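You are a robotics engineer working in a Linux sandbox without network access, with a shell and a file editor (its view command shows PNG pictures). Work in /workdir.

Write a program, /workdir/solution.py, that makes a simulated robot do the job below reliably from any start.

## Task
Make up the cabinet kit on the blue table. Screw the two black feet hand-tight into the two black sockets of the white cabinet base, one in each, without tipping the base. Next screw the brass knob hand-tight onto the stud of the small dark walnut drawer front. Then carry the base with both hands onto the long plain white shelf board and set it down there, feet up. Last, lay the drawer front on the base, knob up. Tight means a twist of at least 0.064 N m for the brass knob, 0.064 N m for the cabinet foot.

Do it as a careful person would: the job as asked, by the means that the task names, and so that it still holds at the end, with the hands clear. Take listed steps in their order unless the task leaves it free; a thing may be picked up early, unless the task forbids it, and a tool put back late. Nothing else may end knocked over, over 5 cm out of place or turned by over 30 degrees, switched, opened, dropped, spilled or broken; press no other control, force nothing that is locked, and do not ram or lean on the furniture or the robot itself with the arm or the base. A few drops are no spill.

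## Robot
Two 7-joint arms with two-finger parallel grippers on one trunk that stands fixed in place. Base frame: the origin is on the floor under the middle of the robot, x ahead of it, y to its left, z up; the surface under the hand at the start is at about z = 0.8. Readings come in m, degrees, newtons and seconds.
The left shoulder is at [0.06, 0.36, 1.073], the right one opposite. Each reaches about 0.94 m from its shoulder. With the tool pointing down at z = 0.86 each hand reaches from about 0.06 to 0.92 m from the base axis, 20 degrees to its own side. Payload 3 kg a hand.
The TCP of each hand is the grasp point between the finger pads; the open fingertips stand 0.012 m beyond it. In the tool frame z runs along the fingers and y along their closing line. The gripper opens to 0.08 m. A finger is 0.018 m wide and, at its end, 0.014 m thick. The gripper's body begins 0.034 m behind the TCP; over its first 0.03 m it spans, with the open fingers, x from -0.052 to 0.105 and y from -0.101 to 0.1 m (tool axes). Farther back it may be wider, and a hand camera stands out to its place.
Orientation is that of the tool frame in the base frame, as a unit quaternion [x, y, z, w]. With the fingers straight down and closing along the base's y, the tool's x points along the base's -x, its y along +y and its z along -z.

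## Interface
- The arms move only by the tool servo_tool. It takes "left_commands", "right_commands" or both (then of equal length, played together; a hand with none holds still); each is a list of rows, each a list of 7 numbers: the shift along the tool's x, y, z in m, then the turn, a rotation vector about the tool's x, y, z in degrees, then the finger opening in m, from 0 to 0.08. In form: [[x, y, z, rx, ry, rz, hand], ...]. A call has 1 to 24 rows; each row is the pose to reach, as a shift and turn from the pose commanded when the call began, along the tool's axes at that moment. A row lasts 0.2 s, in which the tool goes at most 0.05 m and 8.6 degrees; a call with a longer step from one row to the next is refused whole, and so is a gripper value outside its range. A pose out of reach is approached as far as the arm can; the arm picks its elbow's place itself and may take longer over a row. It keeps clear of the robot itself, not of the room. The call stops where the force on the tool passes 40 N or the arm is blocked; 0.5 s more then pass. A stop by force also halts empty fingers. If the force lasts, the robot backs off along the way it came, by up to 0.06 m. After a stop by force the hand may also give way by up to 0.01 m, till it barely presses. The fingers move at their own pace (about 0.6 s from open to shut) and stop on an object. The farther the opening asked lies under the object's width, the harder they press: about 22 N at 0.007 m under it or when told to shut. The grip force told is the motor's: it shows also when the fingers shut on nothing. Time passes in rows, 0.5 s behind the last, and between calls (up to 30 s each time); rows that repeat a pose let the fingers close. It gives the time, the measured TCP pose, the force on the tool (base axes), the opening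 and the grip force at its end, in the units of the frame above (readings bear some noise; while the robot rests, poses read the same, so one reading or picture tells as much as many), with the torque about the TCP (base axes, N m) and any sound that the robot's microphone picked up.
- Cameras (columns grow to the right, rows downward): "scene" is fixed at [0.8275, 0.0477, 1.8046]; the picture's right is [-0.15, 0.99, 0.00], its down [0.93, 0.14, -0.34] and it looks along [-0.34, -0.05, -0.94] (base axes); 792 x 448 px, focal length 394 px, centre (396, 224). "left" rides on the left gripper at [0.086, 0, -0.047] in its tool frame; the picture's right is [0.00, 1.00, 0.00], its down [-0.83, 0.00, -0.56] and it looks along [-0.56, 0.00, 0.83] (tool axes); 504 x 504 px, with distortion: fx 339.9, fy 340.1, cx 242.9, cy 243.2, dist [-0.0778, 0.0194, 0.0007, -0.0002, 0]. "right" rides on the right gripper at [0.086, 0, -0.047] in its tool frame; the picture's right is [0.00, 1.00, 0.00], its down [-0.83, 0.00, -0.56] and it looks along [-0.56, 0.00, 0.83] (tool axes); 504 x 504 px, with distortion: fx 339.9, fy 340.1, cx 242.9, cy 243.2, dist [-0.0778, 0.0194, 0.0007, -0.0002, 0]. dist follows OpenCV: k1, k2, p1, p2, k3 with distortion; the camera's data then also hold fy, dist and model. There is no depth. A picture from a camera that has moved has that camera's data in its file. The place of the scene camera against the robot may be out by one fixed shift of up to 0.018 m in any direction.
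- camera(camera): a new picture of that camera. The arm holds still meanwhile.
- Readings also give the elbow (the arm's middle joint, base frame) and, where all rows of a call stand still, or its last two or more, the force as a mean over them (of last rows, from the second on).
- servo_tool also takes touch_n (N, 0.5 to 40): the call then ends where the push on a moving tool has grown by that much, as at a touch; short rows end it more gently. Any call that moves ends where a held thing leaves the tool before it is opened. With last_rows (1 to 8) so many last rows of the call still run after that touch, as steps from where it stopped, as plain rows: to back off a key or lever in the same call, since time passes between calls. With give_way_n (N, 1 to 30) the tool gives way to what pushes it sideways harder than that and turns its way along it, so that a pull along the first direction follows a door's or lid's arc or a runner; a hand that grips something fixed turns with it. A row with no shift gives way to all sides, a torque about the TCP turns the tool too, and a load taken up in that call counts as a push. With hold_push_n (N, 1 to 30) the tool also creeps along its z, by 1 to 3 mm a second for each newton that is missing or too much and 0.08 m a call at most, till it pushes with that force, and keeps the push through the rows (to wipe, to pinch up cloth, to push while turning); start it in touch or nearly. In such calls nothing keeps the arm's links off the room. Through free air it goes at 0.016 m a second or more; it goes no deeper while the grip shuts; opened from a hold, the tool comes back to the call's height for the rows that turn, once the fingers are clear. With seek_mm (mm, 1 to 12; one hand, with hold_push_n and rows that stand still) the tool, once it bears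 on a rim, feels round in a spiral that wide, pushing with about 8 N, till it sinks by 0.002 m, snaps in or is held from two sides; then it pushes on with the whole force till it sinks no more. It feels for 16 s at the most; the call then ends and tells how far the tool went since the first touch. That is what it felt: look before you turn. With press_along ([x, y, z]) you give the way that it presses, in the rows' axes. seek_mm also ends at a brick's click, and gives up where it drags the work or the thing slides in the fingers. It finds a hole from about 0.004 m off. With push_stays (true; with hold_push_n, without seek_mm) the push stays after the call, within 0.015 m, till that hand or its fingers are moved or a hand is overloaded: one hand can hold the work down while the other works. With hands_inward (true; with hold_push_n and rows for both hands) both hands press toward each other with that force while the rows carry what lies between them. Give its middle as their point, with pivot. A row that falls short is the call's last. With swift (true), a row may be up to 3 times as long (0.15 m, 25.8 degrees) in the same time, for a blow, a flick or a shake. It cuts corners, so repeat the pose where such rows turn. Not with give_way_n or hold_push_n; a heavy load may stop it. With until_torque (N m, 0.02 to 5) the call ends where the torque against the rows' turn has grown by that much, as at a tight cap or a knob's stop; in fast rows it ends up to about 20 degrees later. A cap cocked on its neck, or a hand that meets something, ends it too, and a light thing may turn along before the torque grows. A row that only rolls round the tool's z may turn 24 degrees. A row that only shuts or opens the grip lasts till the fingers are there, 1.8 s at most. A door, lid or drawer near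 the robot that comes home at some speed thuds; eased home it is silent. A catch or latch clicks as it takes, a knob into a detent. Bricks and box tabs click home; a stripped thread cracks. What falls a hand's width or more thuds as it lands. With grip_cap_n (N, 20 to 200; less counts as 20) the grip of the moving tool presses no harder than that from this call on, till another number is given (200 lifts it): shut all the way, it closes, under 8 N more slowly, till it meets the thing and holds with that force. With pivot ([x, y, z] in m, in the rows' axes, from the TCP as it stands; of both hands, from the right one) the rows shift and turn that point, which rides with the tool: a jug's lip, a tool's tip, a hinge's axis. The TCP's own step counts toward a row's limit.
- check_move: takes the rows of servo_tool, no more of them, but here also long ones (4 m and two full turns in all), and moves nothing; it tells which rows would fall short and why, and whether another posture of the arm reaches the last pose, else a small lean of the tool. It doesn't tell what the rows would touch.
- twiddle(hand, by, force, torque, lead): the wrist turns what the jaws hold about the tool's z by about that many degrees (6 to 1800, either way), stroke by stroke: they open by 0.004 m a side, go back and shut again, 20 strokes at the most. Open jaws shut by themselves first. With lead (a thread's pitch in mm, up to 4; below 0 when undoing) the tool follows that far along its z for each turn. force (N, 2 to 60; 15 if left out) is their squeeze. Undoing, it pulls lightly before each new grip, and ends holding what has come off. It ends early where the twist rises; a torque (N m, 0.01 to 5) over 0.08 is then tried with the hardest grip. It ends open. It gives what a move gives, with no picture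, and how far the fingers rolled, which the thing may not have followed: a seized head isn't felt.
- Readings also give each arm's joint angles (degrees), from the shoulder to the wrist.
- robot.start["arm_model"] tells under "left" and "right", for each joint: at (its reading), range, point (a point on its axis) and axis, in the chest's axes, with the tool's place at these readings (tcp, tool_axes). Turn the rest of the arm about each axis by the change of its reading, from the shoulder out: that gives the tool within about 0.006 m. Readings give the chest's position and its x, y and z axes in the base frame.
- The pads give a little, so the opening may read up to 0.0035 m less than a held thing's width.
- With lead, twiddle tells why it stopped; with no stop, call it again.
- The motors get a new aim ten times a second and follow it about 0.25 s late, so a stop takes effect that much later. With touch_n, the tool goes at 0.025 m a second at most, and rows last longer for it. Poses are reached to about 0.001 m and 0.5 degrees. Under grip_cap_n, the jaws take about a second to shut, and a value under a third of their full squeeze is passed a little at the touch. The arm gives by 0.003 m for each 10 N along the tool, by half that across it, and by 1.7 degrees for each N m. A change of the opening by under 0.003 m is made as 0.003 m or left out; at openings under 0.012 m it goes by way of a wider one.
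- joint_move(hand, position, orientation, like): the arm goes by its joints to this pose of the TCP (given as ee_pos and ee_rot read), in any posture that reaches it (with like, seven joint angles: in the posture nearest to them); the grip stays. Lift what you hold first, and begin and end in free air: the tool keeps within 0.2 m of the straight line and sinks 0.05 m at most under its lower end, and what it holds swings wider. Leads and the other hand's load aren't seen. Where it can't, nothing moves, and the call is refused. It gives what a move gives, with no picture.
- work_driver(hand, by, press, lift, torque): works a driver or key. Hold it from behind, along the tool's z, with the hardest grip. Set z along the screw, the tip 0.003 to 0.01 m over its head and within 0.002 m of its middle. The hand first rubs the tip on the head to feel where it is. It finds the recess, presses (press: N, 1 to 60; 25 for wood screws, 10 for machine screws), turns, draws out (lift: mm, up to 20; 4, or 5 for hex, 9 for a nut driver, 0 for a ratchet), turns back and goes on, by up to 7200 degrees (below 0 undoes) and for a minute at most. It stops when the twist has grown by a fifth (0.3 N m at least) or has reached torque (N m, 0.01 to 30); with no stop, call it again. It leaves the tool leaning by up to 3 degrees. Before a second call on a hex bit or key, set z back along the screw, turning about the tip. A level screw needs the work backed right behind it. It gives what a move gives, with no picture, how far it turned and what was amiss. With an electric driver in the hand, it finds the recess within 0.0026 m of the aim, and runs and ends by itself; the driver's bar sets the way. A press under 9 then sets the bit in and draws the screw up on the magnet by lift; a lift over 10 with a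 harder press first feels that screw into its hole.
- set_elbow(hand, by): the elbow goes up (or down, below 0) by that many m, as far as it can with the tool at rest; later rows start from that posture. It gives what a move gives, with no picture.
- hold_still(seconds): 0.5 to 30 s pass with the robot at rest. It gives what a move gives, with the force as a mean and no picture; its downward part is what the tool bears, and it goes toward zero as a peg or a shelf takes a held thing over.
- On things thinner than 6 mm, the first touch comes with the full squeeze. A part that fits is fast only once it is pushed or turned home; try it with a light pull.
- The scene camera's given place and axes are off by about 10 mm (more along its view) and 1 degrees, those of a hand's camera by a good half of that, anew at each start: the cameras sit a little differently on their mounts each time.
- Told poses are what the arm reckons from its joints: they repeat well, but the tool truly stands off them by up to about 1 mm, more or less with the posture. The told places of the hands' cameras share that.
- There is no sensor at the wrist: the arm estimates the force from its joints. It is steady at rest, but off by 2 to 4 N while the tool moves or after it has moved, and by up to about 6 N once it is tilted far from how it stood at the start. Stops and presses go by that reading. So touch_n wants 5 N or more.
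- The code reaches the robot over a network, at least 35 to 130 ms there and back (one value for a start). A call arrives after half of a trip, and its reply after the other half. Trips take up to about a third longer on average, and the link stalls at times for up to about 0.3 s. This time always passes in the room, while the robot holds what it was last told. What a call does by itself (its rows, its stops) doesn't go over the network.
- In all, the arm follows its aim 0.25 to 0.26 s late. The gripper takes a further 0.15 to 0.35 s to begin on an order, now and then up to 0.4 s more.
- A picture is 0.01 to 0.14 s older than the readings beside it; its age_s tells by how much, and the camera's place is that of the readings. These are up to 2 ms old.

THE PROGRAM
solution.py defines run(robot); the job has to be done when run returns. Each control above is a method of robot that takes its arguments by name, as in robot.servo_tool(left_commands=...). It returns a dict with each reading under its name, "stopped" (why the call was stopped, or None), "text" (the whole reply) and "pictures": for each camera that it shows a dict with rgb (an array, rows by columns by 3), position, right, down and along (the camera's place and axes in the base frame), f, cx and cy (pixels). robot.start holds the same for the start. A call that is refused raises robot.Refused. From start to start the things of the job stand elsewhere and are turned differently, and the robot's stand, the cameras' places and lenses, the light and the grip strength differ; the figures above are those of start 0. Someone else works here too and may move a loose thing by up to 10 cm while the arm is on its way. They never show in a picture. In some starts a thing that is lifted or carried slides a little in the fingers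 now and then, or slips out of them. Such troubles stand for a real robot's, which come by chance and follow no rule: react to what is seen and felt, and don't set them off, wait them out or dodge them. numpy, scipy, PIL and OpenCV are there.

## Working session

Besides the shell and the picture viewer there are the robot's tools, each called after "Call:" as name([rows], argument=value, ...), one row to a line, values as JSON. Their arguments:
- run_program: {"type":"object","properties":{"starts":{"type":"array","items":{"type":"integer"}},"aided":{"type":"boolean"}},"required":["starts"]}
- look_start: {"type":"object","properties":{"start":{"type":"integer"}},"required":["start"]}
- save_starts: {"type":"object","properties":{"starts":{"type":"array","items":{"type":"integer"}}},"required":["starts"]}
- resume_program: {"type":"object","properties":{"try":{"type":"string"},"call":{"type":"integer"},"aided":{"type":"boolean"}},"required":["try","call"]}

Start 0 reads:
time: 0.0
left_ee_pos: [0.5717, 0.2955, 1.0512]
left_ee_rot: [0.0, 1.0, 0.0, 0.001]
left_ft_force: [0.0, 0.0, 0.0]
left_wrist_torque: [0.0, 0.0, 0.0]
left_gripper_width: 0.08
left_grip_force: 0.0
left_joint angles: [5.1, -4.2, 2.1, 126.6, 0.2, 57.5, 7.0]
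left_elbow: [0.1178, 0.3524, 1.3939]
right_ee_pos: [0.615, -0.2916, 1.0861]
right_ee_rot: [-0.001, 1.0, 0.0, 0.0]
right_ft_force: [0.0, 0.0, 0.0]
right_wrist_torque: [0.0, 0.0, 0.0]
right_gripper_width: 0.08
right_grip_force: 0.0
right_joint angles: [5.0, 1.3, 2.0, 114.7, -0.1, 64.0, 7.0]
right_elbow: [0.1488, -0.349, 1.3872]
chest position: [0.0002, -0.0001, 1.0729]
chest axes: [[1.0, 0.0004, 0.0], [-0.0004, 1.0, 0.0], [0.0, 0.0, 1.0]]
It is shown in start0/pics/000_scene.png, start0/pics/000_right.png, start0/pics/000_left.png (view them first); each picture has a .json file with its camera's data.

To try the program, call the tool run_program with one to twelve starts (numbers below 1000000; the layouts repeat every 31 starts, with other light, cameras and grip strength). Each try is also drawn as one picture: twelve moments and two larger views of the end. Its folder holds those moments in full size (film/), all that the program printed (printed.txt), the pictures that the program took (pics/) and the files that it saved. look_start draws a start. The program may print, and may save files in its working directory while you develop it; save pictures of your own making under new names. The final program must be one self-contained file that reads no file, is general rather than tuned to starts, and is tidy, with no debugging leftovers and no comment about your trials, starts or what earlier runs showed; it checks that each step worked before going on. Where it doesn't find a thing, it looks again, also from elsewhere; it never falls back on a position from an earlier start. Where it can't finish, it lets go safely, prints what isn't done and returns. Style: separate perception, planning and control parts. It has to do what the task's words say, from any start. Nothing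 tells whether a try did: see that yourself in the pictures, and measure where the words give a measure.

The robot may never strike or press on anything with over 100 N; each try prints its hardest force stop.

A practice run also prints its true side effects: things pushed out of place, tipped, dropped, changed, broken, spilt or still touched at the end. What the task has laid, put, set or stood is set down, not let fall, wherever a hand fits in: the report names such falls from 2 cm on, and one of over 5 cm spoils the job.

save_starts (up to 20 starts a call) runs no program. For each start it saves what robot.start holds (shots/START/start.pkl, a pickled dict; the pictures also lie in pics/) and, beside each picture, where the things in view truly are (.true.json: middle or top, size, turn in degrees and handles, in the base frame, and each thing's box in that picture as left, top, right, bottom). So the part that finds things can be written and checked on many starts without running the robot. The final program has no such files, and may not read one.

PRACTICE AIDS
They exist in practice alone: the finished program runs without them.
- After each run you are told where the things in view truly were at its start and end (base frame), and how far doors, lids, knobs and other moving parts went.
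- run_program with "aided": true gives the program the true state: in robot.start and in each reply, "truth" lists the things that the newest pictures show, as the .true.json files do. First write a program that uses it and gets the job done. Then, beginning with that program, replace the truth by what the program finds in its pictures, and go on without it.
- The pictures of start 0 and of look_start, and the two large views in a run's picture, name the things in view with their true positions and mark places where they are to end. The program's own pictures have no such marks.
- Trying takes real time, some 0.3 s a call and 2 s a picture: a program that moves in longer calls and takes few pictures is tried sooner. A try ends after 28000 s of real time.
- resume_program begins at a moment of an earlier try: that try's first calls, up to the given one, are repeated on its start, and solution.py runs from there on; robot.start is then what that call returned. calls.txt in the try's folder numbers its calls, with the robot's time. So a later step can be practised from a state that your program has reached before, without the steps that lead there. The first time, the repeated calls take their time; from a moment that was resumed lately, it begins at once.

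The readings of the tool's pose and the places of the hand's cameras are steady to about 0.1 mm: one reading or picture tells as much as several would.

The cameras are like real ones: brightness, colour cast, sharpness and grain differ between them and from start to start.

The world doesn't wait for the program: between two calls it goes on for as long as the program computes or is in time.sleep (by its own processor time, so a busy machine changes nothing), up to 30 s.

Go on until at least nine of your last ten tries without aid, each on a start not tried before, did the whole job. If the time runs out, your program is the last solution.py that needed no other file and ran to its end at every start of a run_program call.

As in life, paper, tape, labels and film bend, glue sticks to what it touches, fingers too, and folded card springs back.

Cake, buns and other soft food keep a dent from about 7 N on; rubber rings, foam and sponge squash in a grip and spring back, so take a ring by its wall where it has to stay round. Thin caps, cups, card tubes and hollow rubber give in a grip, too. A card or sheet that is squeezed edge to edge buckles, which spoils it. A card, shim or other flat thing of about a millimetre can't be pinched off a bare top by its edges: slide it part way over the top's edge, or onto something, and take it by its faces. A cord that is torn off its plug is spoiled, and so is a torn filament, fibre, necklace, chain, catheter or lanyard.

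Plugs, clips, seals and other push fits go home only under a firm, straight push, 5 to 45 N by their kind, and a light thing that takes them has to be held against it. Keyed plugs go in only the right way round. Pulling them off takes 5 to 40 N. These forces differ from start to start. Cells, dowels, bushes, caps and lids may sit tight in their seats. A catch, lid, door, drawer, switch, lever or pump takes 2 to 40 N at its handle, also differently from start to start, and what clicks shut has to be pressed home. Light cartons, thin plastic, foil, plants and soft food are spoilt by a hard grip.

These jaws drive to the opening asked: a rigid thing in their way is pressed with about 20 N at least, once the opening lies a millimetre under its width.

```bash
cd /workdir; ls -laR . | head -50; cat start0/pics/*.json; nproc; python3 -c "import cv2,scipy,numpy;print(cv2.__version__,scipy.__version__,numpy.__version__)"
```

```text
.:
total 16
drwxr-xr-x  4 agent agent 4096 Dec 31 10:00 .
drwxr-xr-x 22 root  root  4096 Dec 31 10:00 ..
drwxr-xr-x  2 agent agent 4096 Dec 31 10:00 pics
drwxr-xr-x  3 agent agent 4096 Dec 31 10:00 start0

./pics:
total 8
drwxr-xr-x 2 agent agent 4096 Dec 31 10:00 .
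drwxr-xr-x 4 agent agent 4096 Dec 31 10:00 ..

./start0:
total 12
drwxr-xr-x 3 agent agent 4096 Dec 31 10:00 .
drwxr-xr-x 4 agent agent 4096 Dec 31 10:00 ..
drwxr-xr-x 2 agent agent 4096 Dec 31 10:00 pics

./start0/pics:
total 1164
drwxr-xr-x 2 agent agent   4096 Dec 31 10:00 .
drwxr-xr-x 3 agent agent   4096 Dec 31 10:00 ..
-rw-r--r-- 1 agent agent    273 Jan  1  1970 000_left.json
-rw-r--r-- 1 agent agent 302019 Jan  1  1970 000_left.png
-rw-r--r-- 1 agent agent    275 Jan  1  1970 000_right.json
-rw-r--r-- 1 agent agent 312225 Jan  1  1970 000_right.png
-rw-r--r-- 1 agent agent    198 Jan  1  1970 000_scene.json
-rw-r--r-- 1 agent agent 552924 Jan  1  1970 000_scene.png
{"position": [0.4859, 0.2957, 1.0994], "right": [-0.0006, 1.0, -0.0003], "down": [0.826, 0.0007, 0.5638], "along": [0.5638, 0.0001, -0.826], "f": 339.9, "cx": 242.9, "cy": 243.2, "fy": 340.1, "dist": [-0.0778, 0.0194, 0.0007, -0.0002, 0], "model": "radial", "age_s": 0.039}{"position": [0.5296, -0.2918, 1.1339], "right": [-0.0015, 1.0, 0.0002], "down": [0.8269, 0.0013, 0.5623], "along": [0.5623, 0.0011, -0.8269], "f": 339.9, "cx": 242.9, "cy": 243.2, "fy": 340.1, "dist": [-0.0778, 0.0194, 0.0007, -0.0002, 0], "model": "radial", "age_s": 0.032}{"position": [0.8275, 0.0477, 1.8046], "right": [-0.1454, 0.9894, 0.0], "down": [0.9306, 0.1368, -0.3394], "along": [-0.3358, -0.0493, -0.9406], "f": 394.4, "cx": 396.0, "cy": 224.0, "age_s": 0.055}2
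4.12.0 1.16.1 2.3.5
```

View /workdir/start0/pics/000_scene.png

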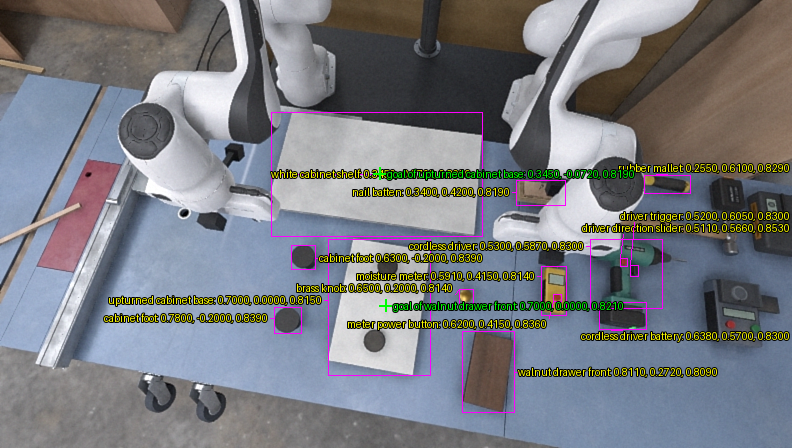

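View /workdir/start0/pics/000_right.png

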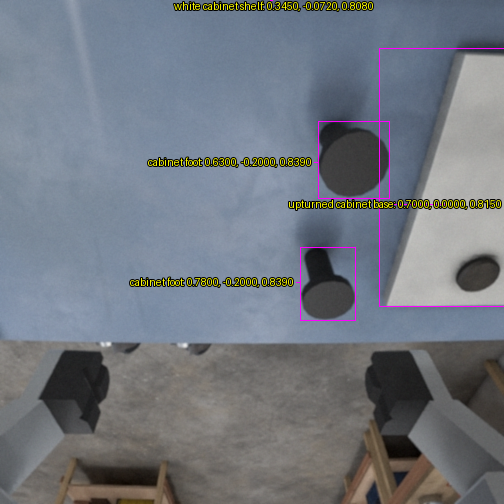

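View /workdir/start0/pics/000_left.png

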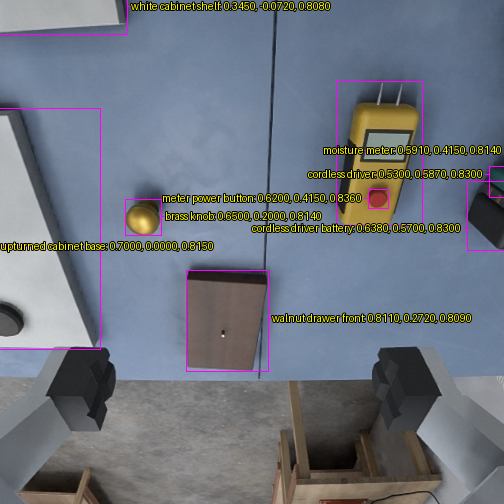

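Call:
save_starts(starts=[0,1,2,3,4,5,6,7,8,9,10,11,12,13,14,15,16,17,18,19])

```text
shots/0: start.pkl, pics/000_scene.true.json, pics/000_right.true.json, pics/000_left.true.json
shots/1: start.pkl, pics/000_scene.true.json, pics/000_right.true.json, pics/000_left.true.json
shots/2: start.pkl, pics/000_scene.true.json, pics/000_right.true.json, pics/000_left.true.json
shots/3: start.pkl, pics/000_scene.true.json, pics/000_right.true.json, pics/000_left.true.json
shots/4: start.pkl, pics/000_scene.true.json, pics/000_right.true.json, pics/000_left.true.json
shots/5: start.pkl, pics/000_scene.true.json, pics/000_right.true.json, pics/000_left.true.json
shots/6: start.pkl, pics/000_scene.true.json, pics/000_right.true.json, pics/000_left.true.json
shots/7: start.pkl, pics/000_scene.true.json, pics/000_right.true.json, pics/000_left.true.json
shots/8: start.pkl, pics/000_scene.true.json, pics/000_right.true.json, pics/000_left.true.json
shots/9: start.pkl, pics/000_scene.true.json, pics/000_right.true.json, pics/000_left.true.json
shots/10: start.pkl, pics/000_scene.true.json, pics/000_right.true.json, pics/000_left.true.json
shots/11: start.pkl, pics/000_scene.true.json, pics/000_right.true.json, pics/000_left.true.json
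shots/12: start.pkl, pics/000_scene.true.json, pics/000_right.true.json, pics/000_left.true.json
shots/13: start.pkl, pics/000_scene.true.json, pics/000_right.true.json, pics/000_left.true.json
shots/14: start.pkl, pics/000_scene.true.json, pics/000_right.true.json, pics/000_left.true.json
shots/15: start.pkl, pics/000_scene.true.json, pics/000_right.true.json, pics/000_left.true.json
shots/16: start.pkl, pics/000_scene.true.json, pics/000_right.true.json, pics/000_left.true.json
shots/17: start.pkl, pics/000_scene.true.json, pics/000_right.true.json, pics/000_left.true.json
shots/18: start.pkl, pics/000_scene.true.json, pics/000_right.true.json, pics/000_left.true.json
shots/19: start.pkl, pics/000_scene.true.json, pics/000_right.true.json, pics/000_left.true.json
```

```bash
cd /workdir; ls -R shots | head -40
```

```text
shots:
0
1
10
11
12
13
14
15
16
17
18
19
2
3
4
5
6
7
8
9

shots/0:
pics
start.pkl

shots/0/pics:
000_left.json
000_left.png
000_left.true.json
000_right.json
000_right.png
000_right.true.json
000_scene.json
000_scene.png
000_scene.true.json

shots/1:
pics
start.pkl
```

```bash
cd /workdir; cat shots/0/pics/000_scene.true.json; echo; python3 -c "
import pickle
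s=pickle.load(open('shots/0/start.pkl','rb'))
for k,v in s.items():
    if k=='pictures':
        for c,p in v.items(): print(c,{a:(b if a!='rgb' else b.shape) for a,b in p.items()})
    else: print(k,':',v)
"
```

```text
{"time_s": 0.0, "things": [{"name": "upturned cabinet base", "centre": [0.7, 0.0, 0.815], "size": [0.3, 0.2, 0.03], "yaw": -180.0, "tilt": 0, "foot_top_z": [0.8, 0.83], "box": [328, 239, 430, 375]}, {"name": "walnut drawer front", "centre": [0.811, 0.272, 0.809], "size": [0.16, 0.09, 0.018], "yaw": 175.0, "tilt": 0, "foot_top_z": [0.8, 0.818], "box": [462, 331, 514, 412]}, {"name": "white cabinet shelf", "centre": [0.345, -0.072, 0.808], "size": [0.55, 0.3, 0.016], "yaw": -89.0, "tilt": 0, "foot_top_z": [0.8, 0.816], "box": [271, 112, 482, 236]}, {"name": "meter power button", "centre": [0.62, 0.415, 0.836], "moves": "slides", "axis": [0.0, 0.0, -1.0], "now": -0.0, "shut_open": [0.0, 0.003], "box": [553, 294, 561, 301]}, {"name": "cabinet foot", "centre": [0.63, -0.2, 0.839], "size": [0.056, 0.056, 0.078], "yaw": 90.0, "tilt": 0, "foot_top_z": [0.8, 0.878], "box": [291, 245, 315, 269]}, {"name": "brass knob", "centre": [0.65, 0.2, 0.814], "size": [0.032, 0.032, 0.029], "yaw": 90.0, "tilt": 0, "foot_top_z": [0.8, 0.829], "box": [459, 289, 473, 303]}, {"name": "moisture meter", "centre": [0.591, 0.415, 0.814], "size": [0.05, 0.127, 0.028], "yaw": 90.0, "tilt": 0, "foot_top_z": [0.8, 0.828], "box": [541, 266, 566, 315]}, {"name": "cabinet foot", "centre": [0.78, -0.2, 0.839], "size": [0.056, 0.056, 0.078], "yaw": 90.0, "tilt": 0, "foot_top_z": [0.8, 0.878], "box": [274, 307, 301, 333]}, {"name": "driver direction slider", "centre": [0.511, 0.566, 0.853], "handles": [[0.511, 0.566, 0.854]], "moves": "slides", "axis": [0.0, 1.0, 0.0], "now": 0.01, "shut_open":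 [0.0, 0.02], "box": [620, 258, 627, 266]}, {"name": "nail batten", "centre": [0.34, 0.42, 0.819], "size": [0.22, 0.05, 0.039], "yaw": 92.0, "tilt": 0, "foot_top_z": [0.8, 0.839], "box": [516, 180, 565, 205]}, {"name": "cordless driver battery", "centre": [0.638, 0.57, 0.83], "size": [0.082, 0.06, 0.046], "yaw": 90.0, "tilt": 90, "foot_top_z": [0.8, 0.86], "box": [599, 302, 646, 329]}, {"name": "cordless driver", "centre": [0.53, 0.587, 0.83], "size": [0.15, 0.06, 0.17], "yaw": 90.0, "tilt": 90, "foot_top_z": [0.8, 0.86], "handles": [[0.555, 0.57, 0.83]], "box": [590, 239, 662, 308]}, {"name": "driver trigger", "centre": [0.52, 0.605, 0.83], "moves": "slides", "axis": [0.0, -1.0, 0.0], "now": -0.0, "shut_open": [0.0, 0.008], "box": [630, 265, 638, 276]}, {"name": "rubber mallet", "centre": [0.255, 0.61, 0.829], "size": [0.319, 0.101, 0.058], "yaw": -90.0, "tilt": 0, "foot_top_z": [0.8, 0.858], "handles": [[0.255, 0.71, 0.815]], "box": [644, 175, 690, 193]}]}
stopped : None
text : time: 0.0
left_ee_pos: [0.5717, 0.2955, 1.0512]
left_ee_rot: [0.0, 1.0, 0.0, 0.001]
left_ft_force: [0.0, 0.0, 0.0]
left_wrist_torque: [0.0, 0.0, 0.0]
left_gripper_width: 0.08
left_grip_force: 0.0
left_joint angles: [5.1, -4.2, 2.1, 126.6, 0.2, 57.5, 7.0]
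left_elbow: [0.1178, 0.3524, 1.3939]
right_ee_pos: [0.615, -0.2916, 1.0861]
right_ee_rot: [-0.001, 1.0, 0.0, 0.0]
right_ft_force: [0.0, 0.0, 0.0]
right_wrist_torque: [0.0, 0.0, 0.0]
right_gripper_width: 0.08
right_grip_force: 0.0
right_joint angles: [5.0, 1.3, 2.0, 114.7, -0.1, 64.0, 7.0]
right_elbow: [0.1488, -0.349, 1.3872]
chest position: [0.0002, -0.0001, 1.0729]
chest axes: [[1.0, 0.0004, 0.0], [-0.0004, 1.0, 0.0], [0.0, 0.0, 1.0]]
time : 0.0
left_ee_pos : [0.5717, 0.2955, 1.0512]
left_ee_rot : [0.0, 1.0, 0.0, 0.001]
left_ft_force : [0.0, 0.0, 0.0]
left_wrist_torque : [0.0, 0.0, 0.0]
left_gripper_width : 0.08
left_grip_force : 0.0
left_joint angles : [5.1, -4.2, 2.1, 126.6, 0.2, 57.5, 7.0]
left_elbow : [0.1178, 0.3524, 1.3939]
right_ee_pos : [0.615, -0.2916, 1.0861]
right_ee_rot : [-0.001, 1.0, 0.0, 0.0]
right_ft_force : [0.0, 0.0, 0.0]
right_wrist_torque : [0.0, 0.0, 0.0]
right_gripper_width : 0.08
right_grip_force : 0.0
right_joint angles : [5.0, 1.3, 2.0, 114.7, -0.1, 64.0, 7.0]
right_elbow : [0.1488, -0.349, 1.3872]
chest position : [0.0002, -0.0001, 1.0729]
chest axes : [[1.0, 0.0004, 0.0], [-0.0004, 1.0, 0.0], [0.0, 0.0, 1.0]]
scene {'position': array([0.8275, 0.0477, 1.8046]), 'right': array([-0.1454,  0.9894,  0.    ]), 'down': array([ 0.9306,  0.1368, -0.3394]), 'along': array([-0.3358, -0.0493, -0.9406]), 'f': 394.4, 'cx': 396.0, 'cy': 224.0, 'age_s': 0.055, 'rgb': (448, 792, 3)}
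right {'position': array([ 0.5296, -0.2918,  1.1339]), 'right': array([-1.5e-03,  1.0e+00,  2.0e-04]), 'down': array([0.8269, 0.0013, 0.5623]), 'along': array([ 0.5623,  0.0011, -0.8269]), 'f': 339.9, 'cx': 242.9, 'cy': 243.2, 'fy': 340.1, 'dist': array([-0.0778,  0.0194,  0.0007, -0.0002,  0.    ]), 'model': 'radial', 'age_s': 0.032, 'rgb': (504, 504, 3)}
left {'position': array([0.4859, 0.2957, 1.0994]), 'right': array([-6.e-04,  1.e+00, -3.e-04]), 'down': array([8.260e-01, 7.000e-04, 5.638e-01]), 'along': array([ 5.638e-01,  1.000e-04, -8.260e-01]), 'f': 339.9, 'cx': 242.9, 'cy': 243.2, 'fy': 340.1, 'dist': array([-0.0778,  0.0194,  0.0007, -0.0002,  0.    ]), 'model': 'radial', 'age_s': 0.039, 'rgb': (504, 504, 3)}
arm_model : {'left': {'at': [5.08, -4.2, 2.06, 126.61, 0.22, 57.48, 6.98], 'range': [[-164.0, 164.0], [-99.0, 99.0], [-164.0, 164.0], [6.0, 174.0], [-164.0, 164.0], [-33.0, 179.0], [-209.0, 119.0]], 'point': [[0.06, 0.36, 0.0], [0.06, 0.36, 0.0], [0.0369, 0.362, 0.3152], [0.1186, 0.3518, 0.3212], [0.4842, 0.3064, 0.185], [0.4842, 0.3064, 0.185], [0.5717, 0.2955, 0.0782]], 'axis': [[0.0, 0.0, -1.0], [0.0886, 0.9961, 0.0], [0.073, -0.0065, -0.9973], [0.1243, 0.9922, 0.0026], [-0.8379, 0.1035, 0.536], [0.1222, 0.9925, -0.0006], [-0.0019, 0.0008, 1.0]], 'slides': [False, False, False, False, False, False, False], 'tcp': [0.5719, 0.2955, -0.0218], 'tool_axes': [[-1.0, 0.0006, -0.0019], [0.0006, 1.0, -0.0008], [0.0019, -0.0008, -1.0]]}, 'right': {'at': [4.98, 1.3, 2.04, 114.67, -0.07, 64.05, 7.02], 'range': [[-164.0, 164.0], [-99.0, 99.0], [-164.0, 164.0], [6.0, 174.0], [-164.0, 164.0], [-33.0, 179.0], [-209.0, 119.0]], 'point': [[0.06, -0.36, 0.0], [0.06, -0.36, 0.0], [0.0671, -0.3594, 0.3159], [0.149, -0.3493, 0.3141], [0.5275, -0.3026, 0.2201], [0.5275, -0.3026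, 0.2201], [0.6148, -0.2919, 0.1131]], 'axis': [[0.0, 0.0, 1.0], [-0.0868, 0.9962, 0.0], [0.0225, 0.002, 0.9997], [-0.1222, 0.9925, 0.0008], [0.8923, 0.1102, -0.4379], [-0.1227, 0.9924, -0.0003], [-0.0003, -0.0003, -1.0]], 'slides': [False, False, False, False, False, False, False], 'tcp': [0.6148, -0.2919, 0.0131], 'tool_axes': [[-1.0, -0.0005, 0.0003], [-0.0005, 1.0, -0.0003], [-0.0003, -0.0003, -1.0]]}}
```

Call:
save_starts(starts=[20,21,22,23,24,25,26,27,28,29,30])

```text
shots/20: start.pkl, pics/000_scene.true.json, pics/000_right.true.json, pics/000_left.true.json
shots/21: start.pkl, pics/000_scene.true.json, pics/000_right.true.json, pics/000_left.true.json
shots/22: start.pkl, pics/000_scene.true.json, pics/000_right.true.json, pics/000_left.true.json
shots/23: start.pkl, pics/000_scene.true.json, pics/000_right.true.json, pics/000_left.true.json
shots/24: start.pkl, pics/000_scene.true.json, pics/000_right.true.json, pics/000_left.true.json
shots/25: start.pkl, pics/000_scene.true.json, pics/000_right.true.json, pics/000_left.true.json
shots/26: start.pkl, pics/000_scene.true.json, pics/000_right.true.json, pics/000_left.true.json
shots/27: start.pkl, pics/000_scene.true.json, pics/000_right.true.json, pics/000_left.true.json
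shots/28: start.pkl, pics/000_scene.true.json, pics/000_right.true.json, pics/000_left.true.json
shots/29: start.pkl, pics/000_scene.true.json, pics/000_right.true.json, pics/000_left.true.json
shots/30: start.pkl, pics/000_scene.true.json, pics/000_right.true.json, pics/000_left.true.json
```

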